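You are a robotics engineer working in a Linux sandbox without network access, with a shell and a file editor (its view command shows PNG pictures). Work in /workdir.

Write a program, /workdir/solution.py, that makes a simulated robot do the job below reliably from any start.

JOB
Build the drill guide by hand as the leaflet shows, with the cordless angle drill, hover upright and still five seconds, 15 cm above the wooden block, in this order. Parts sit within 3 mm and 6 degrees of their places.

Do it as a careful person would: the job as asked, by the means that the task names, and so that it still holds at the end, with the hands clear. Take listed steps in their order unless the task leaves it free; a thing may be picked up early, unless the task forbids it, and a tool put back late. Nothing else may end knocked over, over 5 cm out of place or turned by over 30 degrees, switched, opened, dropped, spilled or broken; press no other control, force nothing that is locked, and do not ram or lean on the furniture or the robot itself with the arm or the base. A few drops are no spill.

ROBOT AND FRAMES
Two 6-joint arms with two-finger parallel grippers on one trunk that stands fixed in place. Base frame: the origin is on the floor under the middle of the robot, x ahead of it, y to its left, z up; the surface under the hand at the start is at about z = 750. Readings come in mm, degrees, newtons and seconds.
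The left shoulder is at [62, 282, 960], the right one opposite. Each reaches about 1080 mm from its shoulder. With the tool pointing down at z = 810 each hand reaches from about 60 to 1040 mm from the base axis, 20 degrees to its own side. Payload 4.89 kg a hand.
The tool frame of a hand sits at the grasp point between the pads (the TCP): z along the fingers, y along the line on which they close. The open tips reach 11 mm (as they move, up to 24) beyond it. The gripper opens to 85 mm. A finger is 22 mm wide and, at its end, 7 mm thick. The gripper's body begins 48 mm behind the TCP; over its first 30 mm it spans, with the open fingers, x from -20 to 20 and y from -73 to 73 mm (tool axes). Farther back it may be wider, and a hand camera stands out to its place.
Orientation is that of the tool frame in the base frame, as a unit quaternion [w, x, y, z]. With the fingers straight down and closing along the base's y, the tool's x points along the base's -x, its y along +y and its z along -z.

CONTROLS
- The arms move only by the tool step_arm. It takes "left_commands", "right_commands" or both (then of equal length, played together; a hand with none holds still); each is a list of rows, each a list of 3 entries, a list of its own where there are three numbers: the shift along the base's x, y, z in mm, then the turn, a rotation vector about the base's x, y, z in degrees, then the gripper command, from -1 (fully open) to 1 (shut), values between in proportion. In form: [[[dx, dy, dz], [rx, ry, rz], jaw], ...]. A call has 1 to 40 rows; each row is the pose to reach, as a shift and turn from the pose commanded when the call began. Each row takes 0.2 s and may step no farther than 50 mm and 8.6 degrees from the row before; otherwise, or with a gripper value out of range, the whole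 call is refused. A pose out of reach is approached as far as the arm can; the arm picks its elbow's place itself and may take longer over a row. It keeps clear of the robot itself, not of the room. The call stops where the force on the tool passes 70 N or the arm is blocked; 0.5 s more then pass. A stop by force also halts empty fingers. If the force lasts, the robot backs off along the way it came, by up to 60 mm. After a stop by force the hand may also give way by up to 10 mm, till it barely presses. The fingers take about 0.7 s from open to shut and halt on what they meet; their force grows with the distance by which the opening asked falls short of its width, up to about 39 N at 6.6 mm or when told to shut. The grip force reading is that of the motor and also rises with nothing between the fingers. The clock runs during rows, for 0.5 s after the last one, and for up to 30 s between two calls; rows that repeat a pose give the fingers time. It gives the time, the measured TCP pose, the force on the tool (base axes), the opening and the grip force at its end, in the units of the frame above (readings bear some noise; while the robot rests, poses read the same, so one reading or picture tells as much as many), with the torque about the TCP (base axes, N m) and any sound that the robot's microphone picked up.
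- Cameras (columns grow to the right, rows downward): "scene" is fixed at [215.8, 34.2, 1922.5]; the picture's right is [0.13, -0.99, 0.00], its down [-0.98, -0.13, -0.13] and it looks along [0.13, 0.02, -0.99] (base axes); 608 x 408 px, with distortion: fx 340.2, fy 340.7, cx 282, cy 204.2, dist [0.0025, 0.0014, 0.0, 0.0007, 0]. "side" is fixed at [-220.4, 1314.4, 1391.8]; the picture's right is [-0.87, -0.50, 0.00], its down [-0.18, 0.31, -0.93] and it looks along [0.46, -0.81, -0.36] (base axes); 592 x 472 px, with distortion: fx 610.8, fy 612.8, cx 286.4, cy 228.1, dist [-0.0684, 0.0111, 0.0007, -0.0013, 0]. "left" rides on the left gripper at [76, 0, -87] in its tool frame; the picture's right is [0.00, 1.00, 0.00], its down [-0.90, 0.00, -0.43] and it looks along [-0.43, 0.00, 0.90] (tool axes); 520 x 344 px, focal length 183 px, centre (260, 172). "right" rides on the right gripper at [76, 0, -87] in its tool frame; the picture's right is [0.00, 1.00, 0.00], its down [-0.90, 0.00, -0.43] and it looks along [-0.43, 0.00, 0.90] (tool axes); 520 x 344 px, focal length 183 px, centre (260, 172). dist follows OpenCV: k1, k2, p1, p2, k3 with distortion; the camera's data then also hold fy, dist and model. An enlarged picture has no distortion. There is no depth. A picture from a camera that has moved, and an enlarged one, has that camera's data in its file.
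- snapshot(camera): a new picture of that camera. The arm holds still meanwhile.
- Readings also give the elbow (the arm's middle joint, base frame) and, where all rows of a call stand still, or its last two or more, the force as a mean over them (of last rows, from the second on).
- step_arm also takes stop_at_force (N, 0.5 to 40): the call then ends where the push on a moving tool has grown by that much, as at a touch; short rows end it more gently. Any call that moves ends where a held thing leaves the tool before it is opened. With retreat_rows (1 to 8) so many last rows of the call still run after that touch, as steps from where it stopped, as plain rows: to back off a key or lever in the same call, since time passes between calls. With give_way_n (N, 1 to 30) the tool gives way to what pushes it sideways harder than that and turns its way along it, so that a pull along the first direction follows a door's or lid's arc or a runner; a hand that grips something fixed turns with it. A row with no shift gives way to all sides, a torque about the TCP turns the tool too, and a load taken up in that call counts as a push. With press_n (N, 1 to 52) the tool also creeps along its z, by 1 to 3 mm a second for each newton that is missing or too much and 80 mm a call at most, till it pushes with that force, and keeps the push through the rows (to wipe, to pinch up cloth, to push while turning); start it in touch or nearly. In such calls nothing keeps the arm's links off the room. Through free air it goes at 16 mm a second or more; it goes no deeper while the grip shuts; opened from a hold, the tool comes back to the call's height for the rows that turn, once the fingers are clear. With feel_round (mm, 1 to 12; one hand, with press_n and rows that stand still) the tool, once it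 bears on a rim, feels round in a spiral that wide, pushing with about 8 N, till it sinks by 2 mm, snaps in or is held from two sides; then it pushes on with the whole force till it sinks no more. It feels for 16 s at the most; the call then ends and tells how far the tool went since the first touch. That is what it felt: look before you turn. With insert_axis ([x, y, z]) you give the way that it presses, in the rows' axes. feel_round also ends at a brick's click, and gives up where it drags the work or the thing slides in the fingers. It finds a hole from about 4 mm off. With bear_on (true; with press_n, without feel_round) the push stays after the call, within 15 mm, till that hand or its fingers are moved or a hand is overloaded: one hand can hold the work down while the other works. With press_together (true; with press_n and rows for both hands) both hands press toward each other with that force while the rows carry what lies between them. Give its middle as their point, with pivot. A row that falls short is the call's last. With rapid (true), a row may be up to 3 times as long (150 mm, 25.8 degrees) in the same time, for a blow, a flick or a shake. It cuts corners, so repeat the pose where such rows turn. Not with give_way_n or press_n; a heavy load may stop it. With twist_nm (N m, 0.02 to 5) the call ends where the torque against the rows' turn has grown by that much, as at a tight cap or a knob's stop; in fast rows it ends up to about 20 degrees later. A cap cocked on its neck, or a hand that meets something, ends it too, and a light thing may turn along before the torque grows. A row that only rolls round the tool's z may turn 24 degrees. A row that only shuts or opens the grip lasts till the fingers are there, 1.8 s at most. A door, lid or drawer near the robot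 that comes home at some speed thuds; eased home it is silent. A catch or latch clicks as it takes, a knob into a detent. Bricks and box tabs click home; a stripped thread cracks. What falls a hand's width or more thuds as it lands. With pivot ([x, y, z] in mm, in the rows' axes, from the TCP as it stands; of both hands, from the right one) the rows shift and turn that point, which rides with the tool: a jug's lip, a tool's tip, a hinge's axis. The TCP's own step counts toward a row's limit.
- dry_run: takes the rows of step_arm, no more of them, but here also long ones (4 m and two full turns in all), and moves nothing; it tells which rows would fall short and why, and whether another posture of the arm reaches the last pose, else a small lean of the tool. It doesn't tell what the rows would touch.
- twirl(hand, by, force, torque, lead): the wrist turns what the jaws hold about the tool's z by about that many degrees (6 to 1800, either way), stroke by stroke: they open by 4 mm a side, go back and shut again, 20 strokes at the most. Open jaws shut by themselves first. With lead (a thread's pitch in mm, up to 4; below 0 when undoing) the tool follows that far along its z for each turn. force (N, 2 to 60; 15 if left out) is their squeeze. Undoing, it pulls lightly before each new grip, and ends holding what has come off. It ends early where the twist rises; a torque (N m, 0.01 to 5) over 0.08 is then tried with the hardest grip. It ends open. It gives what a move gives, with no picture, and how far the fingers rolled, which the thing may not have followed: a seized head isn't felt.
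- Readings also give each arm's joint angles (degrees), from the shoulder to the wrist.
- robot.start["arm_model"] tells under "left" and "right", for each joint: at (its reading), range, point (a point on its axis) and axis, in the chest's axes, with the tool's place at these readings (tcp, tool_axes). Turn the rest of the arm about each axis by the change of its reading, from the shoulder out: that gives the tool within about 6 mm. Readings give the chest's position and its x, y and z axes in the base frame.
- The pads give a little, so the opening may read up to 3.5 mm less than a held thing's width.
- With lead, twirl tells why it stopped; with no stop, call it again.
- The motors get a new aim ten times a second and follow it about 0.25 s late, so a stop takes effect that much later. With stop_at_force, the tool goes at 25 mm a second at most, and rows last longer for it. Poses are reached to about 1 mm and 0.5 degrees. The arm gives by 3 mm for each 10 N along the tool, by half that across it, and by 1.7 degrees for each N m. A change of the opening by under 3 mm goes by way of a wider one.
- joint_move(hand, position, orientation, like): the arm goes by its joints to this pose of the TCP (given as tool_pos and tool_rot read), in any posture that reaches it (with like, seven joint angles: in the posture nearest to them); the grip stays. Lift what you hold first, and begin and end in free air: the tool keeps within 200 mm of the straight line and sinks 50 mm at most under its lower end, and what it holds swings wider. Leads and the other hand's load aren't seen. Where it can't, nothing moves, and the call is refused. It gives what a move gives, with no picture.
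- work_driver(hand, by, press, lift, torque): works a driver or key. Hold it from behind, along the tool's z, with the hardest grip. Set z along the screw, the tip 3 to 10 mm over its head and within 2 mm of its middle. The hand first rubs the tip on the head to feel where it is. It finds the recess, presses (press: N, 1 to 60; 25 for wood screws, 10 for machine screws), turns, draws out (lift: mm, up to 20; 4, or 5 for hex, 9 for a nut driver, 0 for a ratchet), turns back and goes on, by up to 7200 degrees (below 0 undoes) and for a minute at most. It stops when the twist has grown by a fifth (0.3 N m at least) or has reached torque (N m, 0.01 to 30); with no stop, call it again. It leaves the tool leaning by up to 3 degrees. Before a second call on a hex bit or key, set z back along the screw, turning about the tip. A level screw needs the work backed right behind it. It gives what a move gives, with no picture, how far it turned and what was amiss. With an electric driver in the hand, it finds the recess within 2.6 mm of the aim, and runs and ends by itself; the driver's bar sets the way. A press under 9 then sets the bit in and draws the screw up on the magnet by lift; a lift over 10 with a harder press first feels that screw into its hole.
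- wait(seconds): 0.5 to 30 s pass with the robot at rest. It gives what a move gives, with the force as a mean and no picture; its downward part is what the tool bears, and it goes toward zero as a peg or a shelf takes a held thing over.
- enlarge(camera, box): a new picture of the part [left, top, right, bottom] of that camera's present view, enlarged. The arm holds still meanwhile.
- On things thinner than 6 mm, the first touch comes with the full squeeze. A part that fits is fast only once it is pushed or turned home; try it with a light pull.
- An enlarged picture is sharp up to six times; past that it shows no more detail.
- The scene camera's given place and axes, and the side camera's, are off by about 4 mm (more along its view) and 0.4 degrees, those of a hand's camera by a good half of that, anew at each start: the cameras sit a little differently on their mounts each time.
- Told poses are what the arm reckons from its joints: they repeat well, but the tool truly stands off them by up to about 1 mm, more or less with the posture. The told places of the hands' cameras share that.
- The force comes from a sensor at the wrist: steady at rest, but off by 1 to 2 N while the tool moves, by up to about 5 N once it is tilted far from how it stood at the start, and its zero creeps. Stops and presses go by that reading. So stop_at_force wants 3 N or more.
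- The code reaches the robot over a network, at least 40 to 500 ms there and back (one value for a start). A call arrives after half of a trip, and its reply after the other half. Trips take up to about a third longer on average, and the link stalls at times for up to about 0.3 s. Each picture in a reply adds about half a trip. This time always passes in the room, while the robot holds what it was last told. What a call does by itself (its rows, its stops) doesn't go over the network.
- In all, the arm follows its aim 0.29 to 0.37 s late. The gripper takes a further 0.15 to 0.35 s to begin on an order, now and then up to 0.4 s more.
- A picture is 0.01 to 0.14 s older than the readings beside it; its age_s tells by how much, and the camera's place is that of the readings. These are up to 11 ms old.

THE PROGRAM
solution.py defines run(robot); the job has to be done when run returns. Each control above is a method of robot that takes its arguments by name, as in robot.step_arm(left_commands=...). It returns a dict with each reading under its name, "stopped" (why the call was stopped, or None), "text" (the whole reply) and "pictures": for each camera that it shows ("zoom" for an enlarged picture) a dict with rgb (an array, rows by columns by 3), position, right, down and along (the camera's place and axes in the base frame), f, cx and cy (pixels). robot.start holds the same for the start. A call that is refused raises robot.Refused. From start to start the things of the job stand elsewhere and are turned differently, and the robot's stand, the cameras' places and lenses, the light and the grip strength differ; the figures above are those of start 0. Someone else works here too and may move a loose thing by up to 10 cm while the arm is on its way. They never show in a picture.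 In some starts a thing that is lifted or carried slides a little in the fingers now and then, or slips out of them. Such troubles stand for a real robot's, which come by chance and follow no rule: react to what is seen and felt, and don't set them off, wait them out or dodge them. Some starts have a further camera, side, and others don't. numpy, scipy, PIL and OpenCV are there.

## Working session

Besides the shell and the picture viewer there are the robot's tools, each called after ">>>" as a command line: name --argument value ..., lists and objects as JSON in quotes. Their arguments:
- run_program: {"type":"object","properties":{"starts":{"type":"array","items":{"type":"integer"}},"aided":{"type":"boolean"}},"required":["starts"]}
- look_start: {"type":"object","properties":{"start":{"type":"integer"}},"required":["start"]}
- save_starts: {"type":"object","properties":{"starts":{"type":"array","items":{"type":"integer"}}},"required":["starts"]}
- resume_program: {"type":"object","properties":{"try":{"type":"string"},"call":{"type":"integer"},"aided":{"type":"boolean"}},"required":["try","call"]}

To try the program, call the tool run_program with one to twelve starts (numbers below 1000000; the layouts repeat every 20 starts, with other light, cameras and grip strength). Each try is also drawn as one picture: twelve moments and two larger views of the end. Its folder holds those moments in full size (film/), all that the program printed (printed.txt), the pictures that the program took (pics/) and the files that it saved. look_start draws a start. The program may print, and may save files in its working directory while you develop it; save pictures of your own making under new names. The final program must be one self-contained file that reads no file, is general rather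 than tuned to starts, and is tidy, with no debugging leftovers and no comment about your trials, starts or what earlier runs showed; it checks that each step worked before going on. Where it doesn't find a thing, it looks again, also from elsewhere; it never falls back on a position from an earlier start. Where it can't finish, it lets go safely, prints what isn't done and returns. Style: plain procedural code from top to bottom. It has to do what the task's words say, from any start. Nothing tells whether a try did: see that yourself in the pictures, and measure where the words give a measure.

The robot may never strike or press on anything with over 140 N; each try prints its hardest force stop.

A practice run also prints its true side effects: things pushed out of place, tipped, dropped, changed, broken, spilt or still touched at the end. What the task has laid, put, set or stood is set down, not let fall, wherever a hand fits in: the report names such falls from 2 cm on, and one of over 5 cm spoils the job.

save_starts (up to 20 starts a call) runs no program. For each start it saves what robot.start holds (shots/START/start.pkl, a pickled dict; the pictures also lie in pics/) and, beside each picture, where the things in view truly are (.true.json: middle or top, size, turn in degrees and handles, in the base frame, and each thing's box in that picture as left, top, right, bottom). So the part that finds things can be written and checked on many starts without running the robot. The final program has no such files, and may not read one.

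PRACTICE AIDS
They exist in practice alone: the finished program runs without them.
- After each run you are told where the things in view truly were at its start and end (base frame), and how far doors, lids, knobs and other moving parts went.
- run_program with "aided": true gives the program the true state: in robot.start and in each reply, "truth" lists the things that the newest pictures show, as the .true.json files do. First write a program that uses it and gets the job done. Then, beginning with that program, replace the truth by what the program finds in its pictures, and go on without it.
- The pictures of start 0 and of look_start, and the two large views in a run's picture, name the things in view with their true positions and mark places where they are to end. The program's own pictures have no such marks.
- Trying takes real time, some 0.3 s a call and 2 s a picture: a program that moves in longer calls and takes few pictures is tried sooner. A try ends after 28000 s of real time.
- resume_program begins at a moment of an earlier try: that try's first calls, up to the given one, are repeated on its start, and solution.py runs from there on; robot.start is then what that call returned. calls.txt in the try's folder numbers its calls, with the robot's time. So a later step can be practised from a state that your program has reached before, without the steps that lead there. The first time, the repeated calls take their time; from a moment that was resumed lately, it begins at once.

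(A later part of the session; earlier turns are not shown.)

```bash
cd /workdir && cat src/a_head.py src/b_arm.py src/c_io.py
```

```text
"""Build the drill guide, then hover the angle drill over the wooden block.

Lengths are in mm, angles in degrees, forces in newtons. A pose is a 4 x 4 matrix in the base frame.
"""
import itertools

import cv2
import numpy as np
from scipy import ndimage
from scipy.optimize import least_squares
from scipy.spatial.transform import Rotation, Slerp

HANDS = ("right", "left")
SIDE = {"right": 1.0, "left": -1.0}
# The parts in the leaflet's order. Their slots count hole pitches from the middle of the guide.
SLOTS = {"post": (2, -2), "bar": (0,), "black bushing": (0,), "gold bushing": (1, -1)}
HOVER_HEIGHT = 150.0
HOVER_TIME = 5.0
ATTEMPTS = 25
PATIENCE = 10  # failed attempts in a row with no part fitted
UP = np.array([0.0, 0.0, 1.0])
DOWNWARD = np.diag([-1.0, 1.0, -1.0])  # the tool's axes with the fingers straight down
FULL_OPENING = 85.0
STAND_OFF = 55.0  # how far back along the fingers an approach begins
RELEASE_GAP = 5.0  # how far each finger opens to let go


def require(condition, complaint):
    if not condition:
        raise RuntimeError(complaint)


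# ---------------------------------------------------------------- poses

def unit(v):
    v = np.asarray(v, float)
    return v / np.maximum(np.linalg.norm(v, axis=-1, keepdims=True), 1e-9)


def turn(vector):
    return Rotation.from_rotvec(np.asarray(vector, float), degrees=True).as_matrix()


def turn_vector(matrix):
    return Rotation.from_matrix(matrix).as_rotvec(degrees=True)


def pose_of(place=(0, 0, 0), axes=None):
    pose = np.eye(4)
    pose[:3, 3] = place
    if axes is not None:
        pose[:3, :3] = axes
    return pose


def flat_pose(x, y, z, yaw):
    return pose_of((x, y, z), turn((0, 0, yaw)))


def yaw_of(pose):
    return np.degrees(np.arctan2(pose[1, 0], pose[0, 0]))


def lean_of(pose):
    return np.degrees(np.arccos(np.clip(pose[2, 2], -1, 1)))


def shifted(pose, shift):
    return pose_of(shift) @ pose


def carry(pose, points):
    """Points of a body's own frame in the base frame, for one pose or a stack of them."""
    points = np.asarray(points, float)
    if points.ndim == 1:
        return pose[..., :3, :3] @ points + pose[..., :3, 3]
    return points @ np.swapaxes(pose[..., :3, :3], -1, -2) + pose[..., None, :3, 3]


def gap_between(a, b):
    """Distance and angle between two poses."""
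    return np.linalg.norm(a[:3, 3] - b[:3, 3]), np.linalg.norm(turn_vector(a[:3, :3] @ b[:3, :3].T))


# ---------------------------------------------------------------- the arm's geometry

def read_arm(start, hand):
    """Link lengths and joint ranges from the arm model that comes with the start."""
    model = start["arm_model"][hand]
    point, axis = np.array(model["point"]), np.array(model["axis"])

    def across(a, b, along):
        return np.linalg.norm(np.cross(a - b, along))

    return {"foot": point[0] + np.array(start["chest position"]), "side": SIDE[hand],
            "upper": across(point[3], point[1], axis[1]), "fore": across(point[4], point[3], axis[1]),
            "offset": abs((point[5] - point[0]) @ axis[1]), "link": across(point[6], point[5], axis[6]),
            "tool": across(np.array(model["tcp"]), point[5], axis[5]),
            "range": np.delete(np.array(model["range"]), 2, axis=0)}


def solve_arm(arm, poses):
    """Joint angles, the chain of joint places and the degrees of play left, for a stack of tool poses."""
    side, x, z = arm["side"], poses[:, :3, 0], poses[:, :3, 2]
    wrist = poses[:, :3, 3] - arm["tool"] * z - arm["foot"]
    out = np.maximum(np.hypot(wrist[:, 0], wrist[:, 1]), arm["offset"])
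    swing = np.arctan2(wrist[:, 1], wrist[:, 0]) - np.arcsin(side * arm["offset"] / out)
    ahead = np.stack([np.cos(swing), np.sin(swing), 0 * swing], 1)
    left = np.cross(UP, ahead)
    link = unit(np.cross(z, left))
    knuckle = wrist - arm["link"] * link
    far, high = (knuckle * ahead).sum(1), knuckle[:, 2]
    upper, fore = arm["upper"], arm["fore"]
    bend = np.arccos(np.clip((far ** 2 + high ** 2 - upper ** 2 - fore ** 2) / (2 * upper * fore), -1, 1))
    lift = np.arctan2(far, high) - np.arctan2(fore * np.sin(bend), upper + fore * np.cos(bend))
    nod = lift + bend + np.arctan2(link[:, 2], (link * ahead).sum(1))
    sway = np.pi / 2 - side * np.arcsin(np.clip((z * left).sum(1), -1, 1))
    roll = side * np.arctan2((np.cross(x, link) * z).sum(1), -(link * x).sum(1))
    angles = np.degrees(np.stack([side * swing, lift, bend, nod, sway, roll], 1))
    play = np.minimum(angles - arm["range"][:, 0], arm["range"][:, 1] - angles).min(1)
    fingers_at_forearm = np.minimum(157 - 9 * np.cos(2 * roll - 2), 109 + 1.3 * angles[:, 3])
    play = np.min([play, angles[:, 2] - 12, angles[:, 4] - 15, fingers_at_forearm - angles[:, 4], (out - 190) / 5], 0)
    elbow = upper * (np.sin(lift)[:, None] * ahead + np.cos(lift)[:, None] * UP)
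    inward = side * arm["offset"] * left
    chain = np.stack([inward, elbow + inward, elbow, knuckle - inward, knuckle, wrist], 1) + arm["foot"]
    return angles, chain, play


def tool_axes(arm, angles):
    """The tool's orientation at these joint angles."""
    side = arm["side"]
    swing, lift, bend, nod, sway, roll = angles
    return (turn((0, 0, side * swing)) @ turn((0, lift + bend - nod, 0)) @ turn((side * (90 - sway), 0, 0))
            @ turn((0, 180, 0)) @ turn((0, 0, side * roll)))


# ---------------------------------------------------------------- moving and taking pictures

CAMERA_MOUNT = pose_of((75.7, 0, -87), turn((0, -25.5, 0)) @ turn((0, 0, 90)))


def note(job, reply):
    job["now"].update({key: value for key, value in reply.items() if key != "pictures"})
    for k in reply:  #DEV
        if "sound" in k or "heard" in k or "micro" in k: say(job, "   SOUND", k, reply[k])  #DEV
    return reply


def tool_pose(job, hand):
    """The tool's pose as read, less the steady offset by which it differs from its camera's told place."""
    w, x, y, z = job["now"][hand + "_tool_rot"]
    place = job["now"][hand + "_tool_pos"] + np.mean(job["offsets"][hand], axis=0)
    return pose_of(place, Rotation.from_quat([x, y, z, w]).as_matrix())


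def opening(job, hand):
    return job["now"][hand + "_grip_width"]


def check_hold(job):
    held = job["held"]
    if held is not None:
        require(abs(opening(job, job["hand"]) - held["width"]) < 5, "the %s slipped out" % held["kind"])


def between(a, b, share):
    return pose_of(a[:3, 3] + share * (b[:3, 3] - a[:3, 3]),
                   turn(share * turn_vector(b[:3, :3] @ a[:3, :3].T)) @ a[:3, :3])


def play_poses(job, hand, poses, widths=None, **options):
    """Lead the tool through poses that are a row apart. Returns why it was stopped, or None.

    Rows count from the commanded pose, which isn't told. job["aim"] follows it, pulled gently toward the readings.
    A call turns the tool by less than half a turn, so that its rotation vectors don't wrap round.
    """
    waiting = list(zip(poses, [job["asked"][hand]] * len(poses) if widths is None else widths))
    while waiting:
        aim, rows = job["aim"][hand], []
        while waiting and len(rows) < 40 and gap_between(waiting[0][0], aim)[1] < 170:
            pose, width = waiting.pop(0)
            rows.append([(pose[:3, 3] - aim[:3, 3]).tolist(), turn_vector(pose[:3, :3] @ aim[:3, :3].T).tolist(),
                         float(1 - 2 * width / FULL_OPENING)])
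        reply = note(job, job["robot"].step_arm(**{hand + "_commands": rows}, **options))
        reached = tool_pose(job, hand)
        if reply["stopped"] or gap_between(reached, pose)[0] > 10:
            job["aim"][hand] = reached
            say(job, "   stop:", reply["stopped"], np.round(gap_between(reached, pose), 1), job["now"][hand + "_force"])  #DEV
            return reply["stopped"] or "fell short"
        job["aim"][hand] = between(pose, reached, 0.3)
    return None


def eased(distance, angle, step):
    """Shares of a move, row by row, with a soft start and end and at most step mm a row."""
    count = int(np.ceil(1.5 * max(distance / step, angle / 7.5))) + 1
    share = np.arange(1, count + 1) / count
    return share ** 2 * (3 - 2 * share)


def straight(start, goal, step=40.0):
    return np.array([between(start, goal, share) for share in eased(*gap_between(start, goal), step)])


def move_straight(job, hand, goal, step=40.0, **options):
    return play_poses(job, hand, straight(job["aim"][hand], goal, step), **options)


def set_fingers(job, hand, *widths):
    """Take the fingers through these openings, and return the opening that they end at."""
    widths = np.clip(widths + widths[-1:] * 3, 0, FULL_OPENING)
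    job["asked"][hand] = widths[-1]
    play_poses(job, hand, [job["aim"][hand]] * len(widths), widths)
    return opening(job, hand)


def camera_pose(picture):
    axes = np.array([picture["right"], picture["down"], picture["along"]]).T
    return pose_of(picture["position"], Rotation.from_matrix(axes).as_matrix())


def project(view, points):
    local = (np.asarray(points) - view["pose"][:3, 3]) @ view["pose"][:3, :3]
    return view["centre"] + view["f"] * local[..., :2] / np.maximum(local[..., 2:], 1.0)


def ray_to_height(view, pixels, height):
    flat = (np.asarray(pixels, float) - view["centre"]) / view["f"]
    rays = np.concatenate([flat, np.ones_like(flat[..., :1])], -1) @ view["pose"][:3, :3].T
    return view["pose"][:3, 3] + rays * (height - view["pose"][2, 3]) / rays[..., 2:]


def look(job, hand, points):
    """A picture from a hand's camera, enlarged so that these points just fit in."""
    lens = dict(job["lens"][hand], pose=tool_pose(job, hand) @ CAMERA_MOUNT @ job["fix"][hand])
    size, pixels = size_of(lens), project(lens, points)
    low, high = np.clip(pixels.min(0), 0, size), np.clip(pixels.max(0), 0, size)
    half = size / 2 * np.clip(((high - low) / size).max(), 1 / 6, 0.9)
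    middle = np.clip((low + high) / 2, half, size - half)
    reply = job["robot"].enlarge(camera=hand, box=np.r_[middle - half, middle + half].tolist())
    job["truth"] = reply.get("truth")  #DEV
    return make_view(job, hand, reply["pictures"]["zoom"])


def own_screens(job, hand, tool):
    """The parts of a hand that stand in its camera's view."""
    fingers, links, _ = hand_solids(opening(job, hand))
    return placed(fingers + links, tool)


def make_view(job, hand, picture):
    told = camera_pose(picture)
    tool = told @ np.linalg.inv(CAMERA_MOUNT)
    job["offsets"][hand].append(tool[:3, 3] - job["now"][hand + "_tool_pos"])
    view = {"rgb": picture["rgb"], "f": picture["f"], "centre": np.array([picture["cx"], picture["cy"]]) - 0.5,
            "hand": hand, "told": told, "pose": told @ job["fix"][hand], "tool": tool,
            "screens": own_screens(job, hand, tool)}
    log_view(job, view)  #DEV
    return view


def size_of(view):
    return np.array(view["rgb"].shape[1::-1], float)


def new_job(robot):
    job = {"robot": robot, "now": {}, "things": [], "held": None, "hand": HANDS[0], "sheet": 762.0, "levels": {},
           "plywood": pose_of((580, 0, 762)), "fence": [], "surveys": 0, "failed": [], "at work": None,
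           "hovered": False, "drill's place": None,
           "asked": dict.fromkeys(HANDS, FULL_OPENING), "fix": dict.fromkeys(HANDS, np.eye(4)),
           "offsets": {hand: [] for hand in HANDS}, "arm": {hand: read_arm(robot.start, hand) for hand in HANDS}}
    job["log"] = []  #DEV
    note(job, robot.start)
    job["lens"] = {hand: make_view(job, hand, robot.start["pictures"][hand]) for hand in HANDS}
    job["aim"] = {hand: tool_pose(job, hand) for hand in HANDS}
    return job
```

```bash
cd /workdir && cat src/j_job.py
```

```text
# ---------------------------------------------------------------- the steps of the job

def back_off(job, hand):
    move_straight(job, hand, job["aim"][hand] @ pose_of(-STAND_OFF * UP), 14)


def take(job, plan):
    """Grip a measured thing and lift it clear."""
    thing, hand = plan["thing"], plan["hand"]
    require("tool" in plan, "no hand can get at the " + thing["kind"])
    tool, wide = thing["pose"] @ plan["tool"], plan["width"] + 2 * plan["gap"]
    say(job, "take", thing["kind"], hand, "z", tool[:3, 2], "in part", plan["tool"][:3, 2], "w", plan["width"], "gap", plan["gap"], "cost", round(plan["cost"], 2), "to", plan["goal"].get("slot", brief(plan["goal"]["pose"])))  #DEV
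    set_fingers(job, hand, wide)
    require(travel(job, hand, tool @ pose_of(-STAND_OFF * UP)), "there is no clear way to the " + thing["kind"])
    require(still_there(job, hand, thing), "the %s has been moved" % thing["kind"])
    if move_straight(job, hand, tool, 8, stop_at_force=6):
        back_off(job, hand)
        raise RuntimeError("the fingers met something on the way to the " + thing["kind"])
    width = set_fingers(job, hand, *np.arange(wide - 4, plan["width"] - 9, -4), 0)
    say(job, "   width", width, job["now"][hand + "_gripper_force"], job["now"][hand + "_force"])  #DEV
    if abs(width + 1.5 - plan["width"]) > (7 if thing["kind"] == "drill" else 4):
        set_fingers(job, hand, max(wide, width + 2 * RELEASE_GAP))
        back_off(job, hand)
        raise RuntimeError("the fingers missed the " + thing["kind"])
    grip = np.linalg.inv(tool_pose(job, hand)) @ thing["pose"]
    thing.update({"grip": grip, "first grip": grip, "width": width, "measured by": None})
    job["held"] = thing
    if holds(job, "drill") and job["drill's place"] is None:
        job["drill's place"] = thing["pose"]
    measure_held(job, hand)
    move_straight(job, hand, shifted(job["aim"][hand], 45 * UP), 10)
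    measure_held(job, hand)


def study(job, things, goal_lists):
    """Choose the one of these things that can best be brought to a goal, measure it, and return the plan."""
    for _ in range(4):
        plan = choose_plan(job, things, goal_lists)
        thing, hand = plan["thing"], plan["hand"]
        things, job["at work"] = [thing], (thing["kind"], hand)
        use_hand(job, hand)
        if thing.get("measured by") == hand:
            break
        measure_loose(job, hand, thing)
    return plan


def let_go(job, hand):
    """Open the fingers and back off. A drill that has slipped may hang on them by its trigger, so they sink first."""
    thing, job["held"] = job["held"], None
    thing["pose"], width = tool_pose(job, hand) @ thing["grip"], thing["width"]
    if thing["kind"] == "drill":
        set_fingers(job, hand, width - 2, width + 5)
        if has_slipped(thing):
            move_straight(job, hand, shifted(job["aim"][hand], -12 * UP), 4, stop_at_force=25)
        set_fingers(job, hand, width + 34)
    else:
        set_fingers(job, hand, width - 2, width + 4, width + 1.5 + 2 * RELEASE_GAP)
    back_off(job, hand)


def tool_for(job, hand, goal, near=None):
    """The tool pose that has the held thing at the goal, or at a turn of it that is as good."""
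    thing = job["held"]
    tools = np.array([goal @ spin @ np.linalg.inv(thing["grip"]) for spin in spins_of(thing["kind"])])
    if near is not None:
        return min(tools, key=lambda tool: gap_between(tool, near)[1])
    for leeway in (0, 2, 5, 10):
        cost = cost_of_arriving(job, hand, thing, pose_of(leeway * UP) @ tools, thing["width"])
        if np.isfinite(cost.min()):
            return tools[np.argmin(cost + joint_travel(job, hand, tools) / 200)]
    raise RuntimeError("the %s can't be brought to its place in this grip" % thing["kind"])


def lower_to_touch(job, hand, tool, force, beyond):
    """Go down to this pose and beyond, till the held thing bears on something. Returns how far above it that is."""
    before = job["now"][hand + "_force"][2]
    stopped = move_straight(job, hand, shifted(tool, -beyond * UP), 4, stop_at_force=force)
    say(job, "   down: miss", tool_pose(job, hand)[:3, 3] - tool[:3, 3], job["now"][hand + "_force"], "before", before)  #DEV
    check_hold(job)
    borne = job["now"][hand + "_force"][2] - before
    require(stopped or borne > 2.5, "nothing was felt under the " + job["held"]["kind"])
    return tool_pose(job, hand)[2, 3] - tool[2, 3]


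def touch_down(job, hand, tool, force):
    """Come over this tool pose and lower the held thing till it bears with this force."""
    if not move_straight(job, hand, shifted(tool, 12 * UP), 6, stop_at_force=7):
        lower_to_touch(job, hand, tool, force, 12)


def set_down(job, hand, goal):
    """Set the held part down at the goal, and let go once it bears there."""
    thing = job["held"]
    for _ in range(3):
        tool = goal @ np.linalg.inv(thing["grip"])
        require(travel(job, hand, shifted(tool, 45 * UP)), "there is no clear way to set the %s down" % thing["kind"])
        measure_held(job, hand)
        if gap_between(tool @ thing["grip"], goal)[1] < 15:
            break
    touch_down(job, hand, goal @ np.linalg.inv(thing["grip"]), 4)
    let_go(job, hand)
    thing["pose"] = goal


def landing_pose(drill, goal):
    """The tool pose that lands the drill's foot on the goal, with the hand no more level than when it gripped."""
    tool = goal @ np.linalg.inv(drill["first grip"])
    sole = carry(tool @ drill["grip"], corners([BATTERY])[::2])
    return shifted(tool, goal[:3, 3] - np.r_[sole[:, :2].mean(0), sole[:, 2].min()])


def right_drill(job, hand):
    """A drill that has swung in the fingers lands on an edge: press it down and draw it upright. Returns its pose."""
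    drill = job["held"]
    for push in (20, 30, 40):
        measure_held(job, hand)
        tool = tool_pose(job, hand)
        leaning, pads = tool @ drill["grip"], carry(tool, (fingertip(drill["width"]) - HANDLE_DEPTH) * UP)
        upright = flat_pose(*leaning[:2, 3], job["sheet"], yaw_of(leaning))
        say(job, "landed", brief(leaning), job["now"][hand + "_force"])  #DEV
        if lean_of(leaning) < 4:
            break
        over_foot = shifted(job["aim"][hand], carry(upright @ np.linalg.inv(leaning), pads) - pads)
        for pose in (job["aim"][hand], over_foot):
            move_straight(job, hand, pose, 3, press_n=push, insert_axis=[0, 0, -1])
        drill["grip"] = np.linalg.inv(tool_pose(job, hand)) @ upright
    return upright


def stand_drill(job, hand, goal):
    """Stand the held drill upright at the goal, let go, and see that it stays there."""
    drill = job["held"]
    require(travel(job, hand, shifted(landing_pose(drill, goal), 50 * UP)), "the drill didn't get to its place")
    measure_held(job, hand)
    touch_down(job, hand, landing_pose(drill, goal), 12)
    upright = right_drill(job, hand)
    let_go(job, hand)
    drill["pose"] = upright
    require(still_there(job, hand, drill), "the drill isn't seen where it was set down")


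def push_home(job, hand, tool, depth):
    """Lower the held part into its seat, feeling for the hole if it meets the rim. Returns whether it went in."""
    thing = job["held"]
    end = shifted(tool, short_of_seat(thing, thing["grip"]) * UP)
    move_straight(job, hand, shifted(tool, (depth + 6) * UP), 8)
    if lower_to_touch(job, hand, end, 7, 4) > 3:
        play_poses(job, hand, [job["aim"][hand]] * 3, press_n=10, feel_round=4, insert_axis=[0, 0, -1])
        check_hold(job)
        say(job, "   felt round:", tool_pose(job, hand)[:3, 3] - end[:3, 3])  #DEV
    return tool_pose(job, hand)[2, 3] - end[2, 3] < (4 if thing["kind"] == "bar" else 9)


def insert(job, hand, thing, slot):
    kind, tool = thing["kind"], None
    depth = 24.0 if kind == "bar" else SHAPES[kind]["seat"]
    for _ in range(4):
        measure_seat(job, hand, kind)
        seat = seat_pose(job, kind, slot)
        tool = tool_for(job, hand, shifted(seat, short_of_seat(thing, thing["grip"]) * UP), tool)
        require(travel(job, hand, shifted(tool, (depth + 22) * UP)), "the %s didn't get to the guide" % kind)
        measure_held(job, hand)
        tool = tool_for(job, hand, seat, tool)
        if push_home(job, hand, tool, depth):
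            break
        move_straight(job, hand, shifted(job["aim"][hand], (tool[2, 3] + depth + 25 - job["aim"][hand][2, 3]) * UP), 6)
        measure_held(job, hand)
    else:
        raise RuntimeError("the %s doesn't go in" % kind)
    let_go(job, hand)
    thing.update(pose=seat, slot=slot)
    job.update(failed=[], hovered=False)
    job["tag"] = "after " + kind  #DEV
    if not sits_in_place(job, thing, [look(job, hand, corners(solids_of(thing), 8))]):
        inspect_guide(job)


def open_slots(job, kind):
    return [slot for slot in SLOTS[kind] if slot not in [thing["slot"] for thing in fitted_parts(job, kind)]]


def carry_out(job, plan):
    take(job, plan)
    hand, thing, goal = plan["hand"], plan["thing"], plan["goal"]
    if "slot" in goal:
        insert(job, hand, thing, goal["slot"])
    elif thing["kind"] == "drill":
        stand_drill(job, hand, goal["pose"])
    else:
        set_down(job, hand, tool_for(job, hand, goal["pose"]) @ thing["grip"])
        thing["pose"] = goal["pose"]


def set_aside(job, thing):
    goal_lists = [places_aside(job, thing)] if thing["kind"] == "drill" else stopovers(job, thing["kind"])
    carry_out(job, study(job, [thing], goal_lists))


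def shove(job, hand, thing):
    """Push a part that can't be gripped a little way with the fingertips, and see where that leaves it."""
    start, end = choose_shove(job, hand, thing)
    say(job, "shove", thing["kind"], brief(thing["pose"]), (end - start)[:3, 3], start[:3, 2])  #DEV
    set_fingers(job, hand, 0)
    require(travel(job, hand, start @ pose_of(-STAND_OFF * UP)), "there is no clear way to the " + thing["kind"])
    if not move_straight(job, hand, start, 8, stop_at_force=6):
        move_straight(job, hand, end, 4, stop_at_force=5)
        move_straight(job, hand, start, 8, stop_at_force=6)
    back_off(job, hand)
    set_fingers(job, hand, FULL_OPENING)
    survey(job)


def fit_part(job, kind):
    """Fit a loose part; those that lie go first. Where no grip allows that, move it, or what is in the way."""
    loose = [thing for thing in job["things"] if thing["kind"] == kind and "slot" not in thing]
    require(loose, "no loose %s was found" % kind)
    loose = [thing for thing in loose if lean_of(thing["pose"]) > 45] or loose
    seats = [{"pose": seat_pose(job, kind, slot), "cost": 0.0, "slot": slot} for slot in open_slots(job, kind)]
    goal_lists, measured = [seats, *stopovers(job, kind)], any(thing.get("measured by") for thing in loose)
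    obstacle = obstacle_to(job, loose, goal_lists)
    if obstacle is not None:
        set_aside(job, obstacle)
        return
    plan = study(job, loose, goal_lists)
    if "tool" in plan:
        carry_out(job, plan)
    elif measured:
        shove(job, plan["hand"], plan["thing"])


def put_back(job, hand):
    """Set the held thing down where it was taken from; the drill, where it stood at first."""
    thing = job["held"]
    if thing["kind"] == "drill":
        stand_drill(job, hand, job["drill's place"])
        distance, angle = gap_between(thing["pose"], job["drill's place"])
        require(distance < 20 and angle < 7, "the drill stands off its place")
        job["drill's place"] = None
    else:
        set_down(job, hand, thing["pose"])


def hangs_at(job, hand, goal, leeway):
    """Whether the held drill is seen at the goal's height, near its place, and upright."""
    measure_held(job, hand)
    pose = tool_pose(job, hand) @ job["held"]["grip"]
    say(job, "hover", leeway, brief(pose), job["now"][hand + "_force"], opening(job, hand))  #DEV
    misses = np.array([abs(pose[2, 3] - goal[2, 3]), gap_between(pose, goal)[0], lean_of(pose)])
    return (misses < leeway * np.array([2.5, 10, 2.5])).all()


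def hover_drill(job):
    """Hold the drill upright and still over the middle of the block, then put it back."""
    drill, middle = the(job, "drill"), carry(the(job, "block")["pose"], BLOCK_BODY[0][0][:3, 3])
    goals = [{"pose": flat_pose(*middle[:2], job["sheet"] + BLOCK_HEIGHT + HOVER_HEIGHT, yaw_of(drill["pose"]) + yaw),
              "cost": abs(yaw) / 100} for yaw in sorted(range(-90, 91, 15), key=abs)]
    plan = study(job, [drill], [goals])
    take(job, plan)
    hand, goal = plan["hand"], plan["goal"]["pose"]
    for _ in range(7):
        require(not has_slipped(drill), "the drill has slipped, and needs a new grip")
        require(travel(job, hand, goal @ np.linalg.inv(drill["grip"])), "the drill didn't get over the block")
        if hangs_at(job, hand, goal, 1):
            note(job, job["robot"].wait(seconds=HOVER_TIME + 2))
            if hangs_at(job, hand, goal, 1.3):
                job["hovered"] = True
                break
    put_back(job, hand)
    require(job["hovered"], "the drill didn't stay still in the hand")


def return_drill(job):
    """Bring the drill back from where it was set aside."""
    plan = study(job, [the(job, "drill")], [[{"pose": job["drill's place"], "cost": 0.0}]])
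    take(job, plan)
    put_back(job, plan["hand"])


def carry_on(job):
    """Look at how things stand, and do what is left of the job."""
    if len(job["levels"]) < len(HANDS):
        find_large_things(job, overview(job))
    for hand in HANDS:
        if hand not in job["levels"]:
            use_hand(job, hand)
            job["tag"] = "cal"  #DEV
            calibrate(job, hand)
    survey(job)
    show_truth(job, ("post", "guide bar", "bushing", "block", "angle drill"))  #DEV
    for kind in SLOTS:
        for _ in range(5 + 3 * len(SLOTS[kind])):
            if open_slots(job, kind):
                fit_part(job, kind)
        require(not open_slots(job, kind), "the %s can't be got into a grip that fits it" % kind)
    inspect_guide(job)
    if not job["hovered"] or job["drill's place"] is not None:
        hover_drill(job)


def free_hand(job):
    """Rise clear, and put back what is still between the fingers; with no way there, set it down straight below."""
    hand = job["hand"]

    def is_laden():
        return job["held"] is not None and opening(job, hand) >= 3

    if job["aim"][hand][2, 3] < job["sheet"] + 200:
        if is_laden():
            move_straight(job, hand, shifted(job["aim"][hand], 50 * UP), 10, stop_at_force=25)
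        else:
            back_off(job, hand)
    for _ in range(3):
        if is_laden():
            job["held"]["width"] = opening(job, hand)
            succeeds(job, put_back, hand)
    if is_laden():
        height = job["aim"][hand][2, 3] - job["sheet"]
        move_straight(job, hand, shifted(job["aim"][hand], -height * UP), 5, stop_at_force=6)
        if holds(job, "drill"):
            succeeds(job, right_drill, hand)
        let_go(job, hand)
    job["held"] = None
    set_fingers(job, hand, FULL_OPENING)


def succeeds(job, step, *arguments):
    """Do a step, and say what went wrong if it fails."""
    try:
        step(job, *arguments)
    except (RuntimeError, job["robot"].Refused) as trouble:
        print("Trouble:", trouble)
        say(job, "TROUBLE", trouble)  #DEV
        return False
    return True


def run(robot):
    job = new_job(robot)
    try:  #DEV
        work(job)  #DEV
    finally:  #DEV
        save_log(job)  #DEV
def work(job):  #DEV
    for _ in range(ATTEMPTS):
        if len(job["failed"]) >= PATIENCE or succeeds(job, carry_on):
            break
        job["failed"].append(job["at work"])
        succeeds(job, free_hand)
    if job["drill's place"] is not None and not succeeds(job, return_drill):
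        succeeds(job, free_hand)
    for hand in HANDS:
        succeeds(job, park, hand)
    left = ["fit the " + kind for kind in SLOTS for _ in open_slots(job, kind)]
    left += ["see the %s in its place" % thing["kind"] for thing in fitted_parts(job) if thing.get("doubted")]
    left += [] if job["hovered"] else ["hover the drill"]
    left += [] if job["drill's place"] is None else ["put the drill back"]
    print("Not done: " + ", ".join(left) if left else "The guide is built, and the drill has hovered over the block.")
```

```bash
cd /workdir && cat src/h_grip.py src/f_plan.py
```

```text
# ---------------------------------------------------------------- choosing a grip

def grip_pose(tip_place, axes, width):
    return pose_of(np.asarray(tip_place) - fingertip(width) * axes[:, 2], axes)


def turned_part_grips(shape, lying, aboves, pasts):
    """Grips on the thick part: tool pose in the part's frame, width held, gap a side before closing, cost.

    The pads come down to a height above the shoulder, and reach a distance past the axis.
    """
    grips, width, along = [], shape["width"], np.linspace(shape["seat"], shape["head"], 25)
    spins = [flat_pose(0, 0, 0, spin) for spin in range(0, 360, 180 if lying else 15)]
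    pitches = range(0, 91, 15) if lying else (0, 15, 30, 45, 65)
    for sense, pitch, above, past in itertools.product((-1, 1), pitches, aboves, pasts):
        sine, cosine = np.sin(np.radians(pitch)), np.cos(np.radians(pitch))
        tip = (sense * (11 * cosine - past), 0, shape["seat"] + above + 11 * sine)
        tool = grip_pose(tip, turn((0, 180 + sense * pitch, 0)), width)
        on_pad = carry(np.linalg.inv(tool), along[:, None] * UP)
        held = np.ptp(along) * np.mean((np.abs(on_pad[:, 0]) < 11) & (on_pad[:, 2] < fingertip(width)))
        cost = pitch / 30 + 0.3 * max(10 - held, 0) + 0.8 * (above < 0) + 0.15 * (max(pasts) - past)
        if held > 4:
            grips += [(spin @ tool, width, gap, cost + extra) for spin in spins for gap, extra in ((8, 0), (4, 1))]
    return grips


def bar_grips():
    grips = []
    for along, spin, pitch, roll, depth in itertools.product((0, -19, 19, -38, 38), (0, 180), (0, -20, 20),
                                                             (0, -8, 8), (12, 9.5, 7, 5)):
        axes = turn((roll, 0, 0)) @ turn((0, 0, spin)) @ turn((0, 180 + pitch, 0))
        tool = grip_pose((along, 0, 7 - depth), axes, 36)
        cost = abs(along) / 25 + abs(pitch) / 15 + abs(roll) / 6 + (12 - depth) ** 2 / 14
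        grips += [(tool, 36.0, gap, cost + extra) for gap, extra in ((7, 0), (3, 1))]
    return grips


def end_to_end_grips(shape):
    """Grips on a lying part that close along its axis."""
    grips = []
    for spin, pitch, past in itertools.product((-90, 90), range(-45, 46, 15), (2, 3.5, 5, 6.5, 8)):
        leaning = turn((0, 90 - shape["lies at"], 0)) @ turn((0, 0, pitch))
        tip = shape["length"] / 2 * UP + leaning @ (past, pitch / 9, 0)
        tool = grip_pose(tip, leaning @ turn((0, 90, 0)) @ turn((0, 0, spin)), shape["length"])
        grips.append((tool, shape["length"], 5, 4 + abs(pitch) / 30 + (8 - past) / 3))
    return grips


def drill_grips():
    """Grips round the handle, well below the trigger: from behind or from either side."""
    grips = []
    for (spin, width), dip, flip in itertools.product(((0, 37.0), (90, 50.0), (-90, 50.0)), (0, 10, 20, 30), (0, 180)):
        axes = turn((0, 0, spin)) @ turn((0, 90 + dip, 0)) @ turn((0, 0, flip))
        tool = grip_pose(HANDLE[:3, 3] + 123 * UP + HANDLE_DEPTH * axes[:, 2], axes, width)
        grips.append((tool, width, 16, 0.5 * (spin != 0) + dip / 60))
    return grips


def grips_for(thing, goal):
    """A part that is to stand must be gripped from its head's side; one that is to lie may be gripped any way."""
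    if thing["kind"] in ("drill", "bar"):
        return drill_grips() if thing["kind"] == "drill" else bar_grips()
    shape, lying = SHAPES[thing["kind"]], is_lying(thing["pose"])
    reaches = ((2.5, -3), (6, 7.5, 9)) if lying else ((1,), (9, 5.5)) if is_lying(goal) else ((2.5,), (11, 8, 5.5))
    grips = turned_part_grips(shape, lying, *reaches)
    if is_lying(goal):
        over = pose_of((shape["seat"] + shape["head"]) * UP, turn((180, 0, 0)))
        grips += [(over @ tool, *rest) for tool, *rest in grips] + (end_to_end_grips(shape) if lying else [])
    return grips


def spins_of(kind):
    """The turns about its own axis that leave a thing as good as the same."""
    return [flat_pose(0, 0, 0, spin) for spin in range(0, 360, {"drill": 360, "bar": 180}.get(kind, 15))]


def cost_of_arriving(job, hand, thing, tools, width):
    """The cost of letting go at each of these tool poses, come to from above and left along the fingers."""
    solids, cost = others(job, thing), np.zeros(len(tools))
    for share, back, up, gap in ((1, 0, 0, RELEASE_GAP), (0.3, STAND_OFF, 0, RELEASE_GAP), (0.3, 0, 50, 0)):
        free = np.isfinite(cost)
        poses = pose_of(up * UP) @ tools[free] @ pose_of(-back * UP)
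        cost[free] += share * crowding(job, hand, poses, solids, width + 2 * gap)
    return cost


def short_of_seat(thing, grip):
    """How far above its seat a part must be let go, if the pads reach below its shoulder."""
    shape = SHAPES[thing["kind"]]
    if "seat" not in shape:
        return 0.0
    pads = carry(np.linalg.inv(grip), corners(hand_solids(shape["width"])[0]))
    return max(shape["seat"] + 1.2 - pads[:, 2].min(), 0.0)


def cost_of_taking(job, hand, thing, tools, width, gap):
    """The cost of coming to each of these tool poses along the fingers, closing them there, and lifting."""
    rest = others(job, thing)
    in_the_way = others(job) if thing["kind"] == "drill" else rest
    cost = np.zeros(len(tools))
    for share, back, up, is_open in ((1, 0, 0, True), (0.2, STAND_OFF / 3, 0, True), (0.3, STAND_OFF, 0, True),
                                     (0.2, 0, 0, False), (0.3, 0, 40, False)):
        free = np.isfinite(cost)
        poses = pose_of(up * UP) @ tools[free] @ pose_of(-back * UP)
        cost[free] += share * crowding(job, hand, poses, in_the_way if is_open else rest, width + 2 * gap * is_open)
    return cost


def choose_grip(job, hand, thing, goals):
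    """The best plan by which this hand can take the thing and bring it to one of the goals.

    A goal has a pose, a cost and, if it is a seat in the guide, a slot.
    """
    tools, widths, gaps, cost = (np.array(column) for column in zip(*grips_for(thing, goals[0]["pose"])))
    for width, gap in set(zip(widths, gaps)):
        group = (widths == width) & (gaps == gap)
        cost[group] += cost_of_taking(job, hand, thing, thing["pose"] @ tools[group], width, gap)
        if thing["kind"] == "drill" and job["drill's place"] is not None:
            cost[group] += cost_of_arriving(job, hand, thing, job["drill's place"] @ tools[group], width + gap)
    ends = np.array([goal["pose"] @ spin for goal in goals for spin in spins_of(thing["kind"])])
    best, good_enough, tried = {"cost": np.inf}, np.inf, set()
    for i in np.argsort(cost):
        if cost[i] >= good_enough:
            break
        apart_from_spin = tuple(np.round([*tools[i, 2], np.hypot(*tools[i, :2, 3])], 2))
        if apart_from_spin in tried:
            continue
        tried.add(apart_from_spin)
        short = short_of_seat(thing, np.linalg.inv(tools[i])) if "slot" in goals[0] else 0.0
        arrival = cost_of_arriving(job, hand, thing, pose_of(short * UP) @ ends @ tools[i], widths[i])
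        rest = arrival.reshape(len(goals), -1).min(1) + [goal["cost"] for goal in goals]
        if cost[i] + rest.min() < best["cost"]:
            best = {"thing": thing, "hand": hand, "goal": goals[rest.argmin()], "tool": tools[i], "width": widths[i],
                    "gap": gaps[i], "cost": cost[i] + rest.min()}
            good_enough = cost[i] + 0.3 * arrival.min()
    return best


def places_on_sheet(job):
    places = GROUND[::8, ::8].reshape(-1, 3) + job["sheet"] * UP
    return places[inside_sheet(job, places) > 90]


def stopovers(job, kind):
    """Goals on the open sheet for a part that can't be fitted in one grip: standing, or lying with room at its head."""
    if "profile" not in SHAPES[kind]:
        return []
    solids, places, standing, lying = others(job) + job["fence"], places_on_sheet(job), [], []
    room = np.minimum(distance_to(solids, places), distance_to(solids, places + 240 * UP) / 2)
    for _ in range(3):
        upright, _, *level = stances(SHAPES[kind], places[room.argmax()])
        standing, lying = standing + [upright], lying + level[::4]
        room = np.minimum(room, np.linalg.norm(places - places[room.argmax()], axis=1) / 2)
    lying.sort(key=lambda pose: 60 * pose[:2, 2] @ unit(pose[:2, 3])
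               - min(distance_to(solids, carry(pose, 200 * UP) + 200 * UP), 150))
    return [[{"pose": pose, "cost": cost} for pose in poses]
            for poses, cost in ((standing, 5.0), (lying[:6], 12.0), (lying[6:], 25.0))]


def places_aside(job, drill):
    """Goals at which the drill can stand for a while, far from the loose parts and the guide."""
    busy = np.array([thing["pose"][:3, 3] for thing in job["things"] if thing["kind"] not in ("drill", "board")])
    solids, foot, goals = others(job, drill) + job["fence"], skin([BATTERY], 15), []
    for place, yaw in itertools.product(places_on_sheet(job), (0, -35, 35)):
        pose = flat_pose(*place, yaw_of(drill["pose"]) + yaw)
        if gap_between(pose, drill["pose"])[0] > 150 and distance_to(solids, carry(pose, foot)).min() > 15:
            goals.append({"pose": pose, "cost": 2000 / np.linalg.norm(busy - place, axis=1).min() + abs(yaw) / 100})
    require(goals, "there is no room to set the drill aside")
    return sorted(goals, key=lambda goal: goal["cost"])[:300]


def choose_plan(job, things, goal_lists):
    """Which of these things to take, how, and where to. With no way to do it, only a thing and a hand near it."""
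    best, lowest = {"thing": things[0], "hand": "left" if things[0]["pose"][1, 3] > 0 else "right"}, np.inf
    for goals, thing, hand in itertools.product(goal_lists, things, (job["hand"], other_hand(job["hand"]))):
        extra = ((hand != job["hand"]) + 0.7 * (thing.get("measured by") != hand)
                 + 0.8 * job["failed"].count((thing["kind"], hand)))
        if extra + goals[0]["cost"] < lowest:
            plan = choose_grip(dict(job, alone=True), hand, thing, goals)
            say(job, "   option", thing["kind"], thing["pose"][:3, 3], hand, extra, round(plan["cost"], 2))  #DEV
            if plan["cost"] + extra < lowest:
                best, lowest = plan, plan["cost"] + extra
    return best


def obstacle_to(job, things, goal_lists):
    """The loose part or the drill that must go before one of these things can be gripped, or None."""
    home = job["drill's place"]
    drill_at_home = home is None or gap_between(the(job, "drill")["pose"], home)[0] < 100
    near = [(gap_between(thing["pose"], things[0]["pose"])[0], thing) for thing in job["things"]
            if "profile" in SHAPES[thing["kind"]] or thing["kind"] == "drill" and drill_at_home]
    near = [thing for distance, thing in sorted(near, key=lambda pair: pair[0])
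            if distance < 300 and "slot" not in thing and not among(thing, things)]
    if len(job["failed"]) > 3 and among(the(job, "drill"), near):
        return the(job, "drill")
    for count in range(len(near) + 1):
        rest = [thing for thing in job["things"] if not among(thing, near[:count])]
        if "tool" in choose_plan(dict(job, things=rest), things, goal_lists):
            return near[count - 1] if count else None
    return None


def choose_shove(job, hand, thing):
    """Where shut fingertips begin and end a short push that moves a thing toward open room."""
    body, rest = skin(solids_of(thing), 6), others(job, thing)
    middle = np.r_[body[:, :2].mean(0), body[:, 2].min() + 4]
    headings = yaw_of(the(job, "block")["pose"]) + np.arange(0, 360, 15)
    strokes, cost = [], []
    for way in (turn((0, 0, heading))[:, 0] for heading in headings):
        rear = middle + ((body - middle) @ way).min() * way
        if distance_to(rest, body + 20 * way + 3 * UP).min() < -2:
            continue
        room = min(distance_to(rest, middle + 45 * way + 20 * UP), 60)
        for spin, pitch, aside in itertools.product(headings[::2], (0, -25, 25), (0, -12, 12)):
            tip = rear + aside * np.cross(UP, way) + abs(pitch) / 5 * UP
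            tool = grip_pose(tip, turn((0, 0, spin)) @ turn((0, 180 + pitch, 0)), 0)
            strokes.append([shifted(tool, ahead * way) for ahead in (-19, -4, 11)])
            cost.append(abs(pitch) / 25 + abs(aside) / 12 + 2 * abs(tool[:3, 0] @ way) - room / 10)
    require(strokes, "the %s is hemmed in" % thing["kind"])
    strokes = np.array(strokes)
    for poses, solids in ((strokes[:, 0] @ pose_of(-STAND_OFF * UP), others(job)), (strokes[:, 0], others(job)),
                          (strokes[:, 1], rest), (strokes[:, 2], rest)):
        cost = cost + 0.3 * crowding(job, hand, poses, solids, 0)
    require(np.isfinite(cost.min()), "no hand can get at the " + thing["kind"])
    return strokes[cost.argmin(), ::2]


# ---------------------------------------------------------------- keeping clear

def skin(solids, spacing):
    """Points spread over the surfaces of solids."""
    points = []
    for pose, half, is_round in solids:
        grid = np.array(list(itertools.product(*(np.linspace(-1, 1, int(np.ceil(2 * h / spacing)) + 1) for h in half))))
        grid = grid[np.abs(grid).max(1) > 0.999]
        if is_round:
            grid[:, :2] = unit(grid[:, :2]) * np.abs(grid[:, :2]).max(1, keepdims=True)
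        points.append(carry(pose, grid * half))
    return np.concatenate(points)


def solids_of(thing):
    return placed(SHAPES[thing["kind"]]["solids"], thing["pose"])


def among(thing, things):
    return any(thing is other for other in things)


def others(job, *left_out):
    """The solids of all known things but these and the one in the hand."""
    things = [thing for thing in job["things"] if not among(thing, (*left_out, job["held"]))]
    return [solid for thing in things for solid in solids_of(thing)]


def the(job, kind):
    return next(thing for thing in job["things"] if thing["kind"] == kind)


def holds(job, kind):
    return job["held"] is not None and job["held"]["kind"] == kind


def rod_between(a, b, radius):
    along = unit(b - a)
    across = unit(np.cross(along, (0.3, 1, 0.1)))
    at = pose_of(a, np.array([across, np.cross(along, across), along]).T)
    return rod(radius, -0.8 * radius, np.linalg.norm(b - a) + 0.8 * radius, at)


def other_hand(hand):
    return HANDS[1 - HANDS.index(hand)]


def surroundings(job, hand):
    """The work top, what may stand beside it, the robot's shelf with the arms' feet, and the other arm."""
    other = other_hand(hand)
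    tool = parking_pose(job, other) if job.get("alone") else tool_pose(job, other)
    shoulder, elbow_out, elbow, _, knuckle, wrist = solve_arm(job["arm"][other], tool[None])[1][0]
    feet = [rod(85, -170, 85, pose_of(arm["foot"])) for arm in job["arm"].values()]
    return [box((-2000, 2000), (-2000, 2000), (0, job["sheet"])), *job["fence"],
            box((-300, 165), (-600, 600), (0, shoulder[2] - 158)), *feet, rod_between(shoulder, elbow_out, 95),
            rod_between(elbow, knuckle, 85), rod_between(wrist, tool[:3, 3], 100)]


def limb_balls(chain, along):
    """Middles and radii of balls that fill an arm's links, eight to a link, for a stack of postures."""
    shoulder, elbow_out, elbow, fore_end, knuckle, wrist = np.moveaxis(chain, 1, 0)
    limbs = [(shoulder, elbow_out), (elbow, fore_end), (fore_end + 0.15 * (fore_end - knuckle), knuckle),
             (knuckle + 0.25 * (knuckle - wrist), wrist), (wrist - 25 * along, wrist + 60 * along)]
    return np.concatenate([np.linspace(a, b, 8) for a, b in limbs]), np.repeat((62, 50, 48, 46, 46), 8)[:, None]


def nearness(gap, soft):
    return np.where(gap < 0, np.inf, 2 * np.exp(-np.abs(gap) / soft))


def crowding(job, hand, poses, solids, width=None, load=None):
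    """A cost for each tool pose: 0 in free air, more near things or joint limits, infinite where it can't be.

    load: points of a carried thing in the tool frame.
    """
    _, chain, play = solve_arm(job["arm"][hand], poses)
    balls, radii = limb_balls(chain, poses[:, :3, 2])
    cost = nearness(play - 4, 10)
    for point in ((85, 0, -100), (0, 0, -30)):
        cost += nearness((np.linalg.norm(balls - carry(poses, point), axis=-1) - radii)[:16].min(0) - 75, 8)
    solids, free = solids + surroundings(job, hand), np.isfinite(cost)
    cost[free] += nearness((distance_to(solids, balls[4:, free]) - radii[4:]).min(0) - 12, 15)
    if load is not None:
        ends = carry(poses, load[::len(load) // 60 + 1])
        cost += nearness((np.linalg.norm(balls[:32, :, None] - ends, axis=-1).min(2) - radii[:32]).min(0) - 15, 10)
    fingers, links, body = hand_solids(opening(job, hand) if width is None else width)
    groups = [(skin(body, 20), 9, 12), (skin(links, 18), 4, 6), (skin(fingers, 7), 0.8, 2)]
    for points, least, soft in groups + ([] if load is None else [(load, 8, 10)]):
        free = np.isfinite(cost)
        cost[free] += nearness(distance_to(solids, carry(poses[free], points)).min(1) - least, soft)
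    return cost


def load_points(job):
    held = job["held"]
    return None if held is None else carry(held["grip"], skin(SHAPES[held["kind"]]["solids"], 15))


def wrist_path(job, hand, start, goal):
    """The tool's orientation as a function of the share turned, and the degrees that it sweeps.

    The wrist turns joint by joint, and straightens while the camera swings past the forearm. The drill stays upright.
    """
    ends = solve_arm(job["arm"][hand], np.array([start, goal]))[0]
    angles, middling = np.linspace(*ends, 41), np.minimum(2 - np.abs(np.linspace(-2, 2, 41)), 1)
    if ends[:, 5].min() < -45 < ends[:, 5].max():
        angles[:, 4] -= np.maximum(angles[:, 4] - 97, 0) * middling * min(np.ptp(ends[:, 5]) / 60, 1)
    axes = Rotation.from_matrix([start[:3, :3], goal[:3, :3]] if holds(job, "drill")
                                else [tool_axes(job["arm"][hand], row) for row in angles])
    swept = np.r_[0, np.cumsum(np.degrees((axes[1:] * axes[:-1].inv()).magnitude()) + 1e-6)]
    return Slerp(swept / swept[-1], axes), swept[-1]


def route_poses(places, wrist, step):
    """Poses along straight legs through these places. With over two legs, the wrist is still on the first and last."""
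    axes_at, sweep = wrist
    turned = [[0, 1], [0, 0.5, 1], [0, 0, 1, 1], [0, 0, 0.5, 1, 1]][len(places) - 2]
    rows = np.maximum(np.linalg.norm(np.diff(places, axis=0), axis=1) / step, 0.01)
    marks = np.r_[0, np.cumsum(np.maximum(rows, np.diff(turned) * sweep / 7.5))]
    along = marks[-1] * eased(marks[-1], 0, 1)
    return np.array([pose_of([np.interp(mark, marks, column) for column in places.T], axes)
                     for mark, axes in zip(along, axes_at(np.interp(along, marks, turned)).as_matrix())])


def ways_between(job, hand, start, goal):
    """Ways from one tool pose to another, as a cost and the places passed, cheapest first. Odd detours come last."""
    a, b = start[:3, 3], goal[:3, 3]
    behind_a, behind_b = carry(start, -130 * UP), carry(goal, -130 * UP)
    plain, odd, dice = [[], [behind_a, behind_b]], [], np.random.default_rng(0)
    for height in job["sheet"] + np.array([150, 220, 300, 400, 480, 560]):
        over_a, over_b = np.r_[a[:2], max(height, a[2])], np.r_[b[:2], max(height, b[2])]
        middle = np.r_[job["arm"][hand]["foot"][:2] * (1, 0.6) + (380, 0), height]
        plain += [[over_a, over_b], [(over_a + over_b) / 4 + middle / 2], [middle], [over_a, middle],
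                  [middle, over_b], [over_a, middle, over_b], [behind_a, middle, behind_b]]
        odd += [via + dice.normal(0, (100, 100, 30), (len(via), 3)) for via in plain[-7:] * 3]
    ways = [(extra, np.array([a, *via, b])) for extra, family in ((0, plain), (3, odd)) for via in family]
    ways = [(extra + np.linalg.norm(np.diff(way, axis=0), axis=1).sum() / 300, way) for extra, way in ways]
    return sorted(ways, key=lambda way: way[0])


def find_route(job, hand, goal, step):
    """The poses along the shortest way to the goal that keeps well clear of everything, or None."""
    start, solids, load = job["aim"][hand], others(job), load_points(job)
    wrist, at_ends = wrist_path(job, hand, start, goal), crowding(job, hand, np.array([start, goal]), solids, load=load)
    best, lowest = None, np.inf
    for length, way in ways_between(job, hand, start, goal):
        if length >= lowest - 0.2 or np.isinf(at_ends[1]):
            break
        poses = route_poses(way, wrist, 20.0)
        cost = crowding(job, hand, poses, solids, load=load)
        from_ends = np.linalg.norm(poses[:, :3, 3] - way[[0, -1], None], axis=-1)
        if np.isinf(at_ends[0]):
            cost[from_ends[0] < 30] = 0
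        excused = np.minimum(at_ends, 8) @ np.exp(-from_ends / 40)
        total = length + 2 * max((cost - excused).max(), 0)
        if total < lowest:
            best, lowest = way, total
    return None if best is None else route_poses(best, wrist, step)


def travel(job, hand, goal):
    """Go to a pose round the known things. Returns whether the tool got there."""
    poses = find_route(job, hand, goal, 42.0 if job["held"] is None else 28.0)
    if poses is None: say(job, "   NO ROUTE", job["aim"][hand][:3, 3], goal[:3, 3])  #DEV
    arrived = poses is not None and play_poses(job, hand, poses) is None
    check_hold(job)
    return arrived


def parking_pose(job, hand):
    """Up and to the side, with the camera turned toward the work."""
    return pose_of((420, -SIDE[hand] * 500, job["sheet"] + 480), turn((SIDE[hand] * 22, 0, 0)) @ DOWNWARD)


def park(job, hand):
    goal = parking_pose(job, hand)
    return gap_between(tool_pose(job, hand), goal)[0] < 20 or travel(job, hand, goal)


def view_poses(job, hand, points, screens, distances):
    """Tool poses whose camera sees these points, the directions they are seen from, and a cost for each."""
    mount, target = CAMERA_MOUNT, points.mean(0)
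    leans = [np.eye(3)] + [turn(turn((0, 0, way)) @ (lean, 0, 0)) for lean in (20, 38) for way in range(0, 360, 45)]
    sights = [(-0.55, -0.3, 1), (0.55, -0.3, 1)] if holds(job, "bar") else [(0, -0.3, 1)]
    poses, cost = [], []
    for lean, yaw, distance, sight in itertools.product(leans, range(0, 360, 30), distances, sights):
        axes = lean @ turn((0, 0, yaw)) @ DOWNWARD
        poses.append(pose_of(target - axes @ carry(mount, distance * unit(sight)), axes))
        cost.append(1.5 * np.log(distance / distances[0]))
    poses, (fingers, links, _) = np.array(poses), hand_solids(opening(job, hand))
    in_hand = [] if job["held"] is None else placed(SHAPES[job["held"]["kind"]]["solids"], job["held"]["grip"])
    eyes, in_tool = carry(poses, mount[:3, 3]), carry(np.linalg.inv(poses), points)
    pixels = project(dict(job["lens"][hand], pose=mount), in_tool)
    unseen = hidden(screens, points, eyes[:, None]) | hidden(fingers + links + in_hand, in_tool, mount[:3, 3])
    unseen |= ((pixels < 0) | (pixels > size_of(job["lens"][hand]))).any(-1)
    cost = np.array(cost) + 12 * unseen.mean(1) + 4 * crowding(job, hand, poses, others(job), load=load_points(job))
    return poses, unit(eyes - target), cost


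def joint_travel(job, hand, poses):
    angles = solve_arm(job["arm"][hand], np.concatenate([poses, [job["aim"][hand]]]))[0]
    return np.abs(angles[:-1] - angles[-1]).max(1)


def go_to_best(job, hand, poses, cost):
    """Travel to the cheapest of these poses that has a clear way to it. Returns its index, or None."""
    for i in np.argsort(cost)[:5]:
        if np.isfinite(cost[i]) and travel(job, hand, poses[i]):
            return i
    return None


def angle_to(directions, direction):
    return np.degrees(np.arccos(np.clip(directions @ direction, -1, 1)))
```

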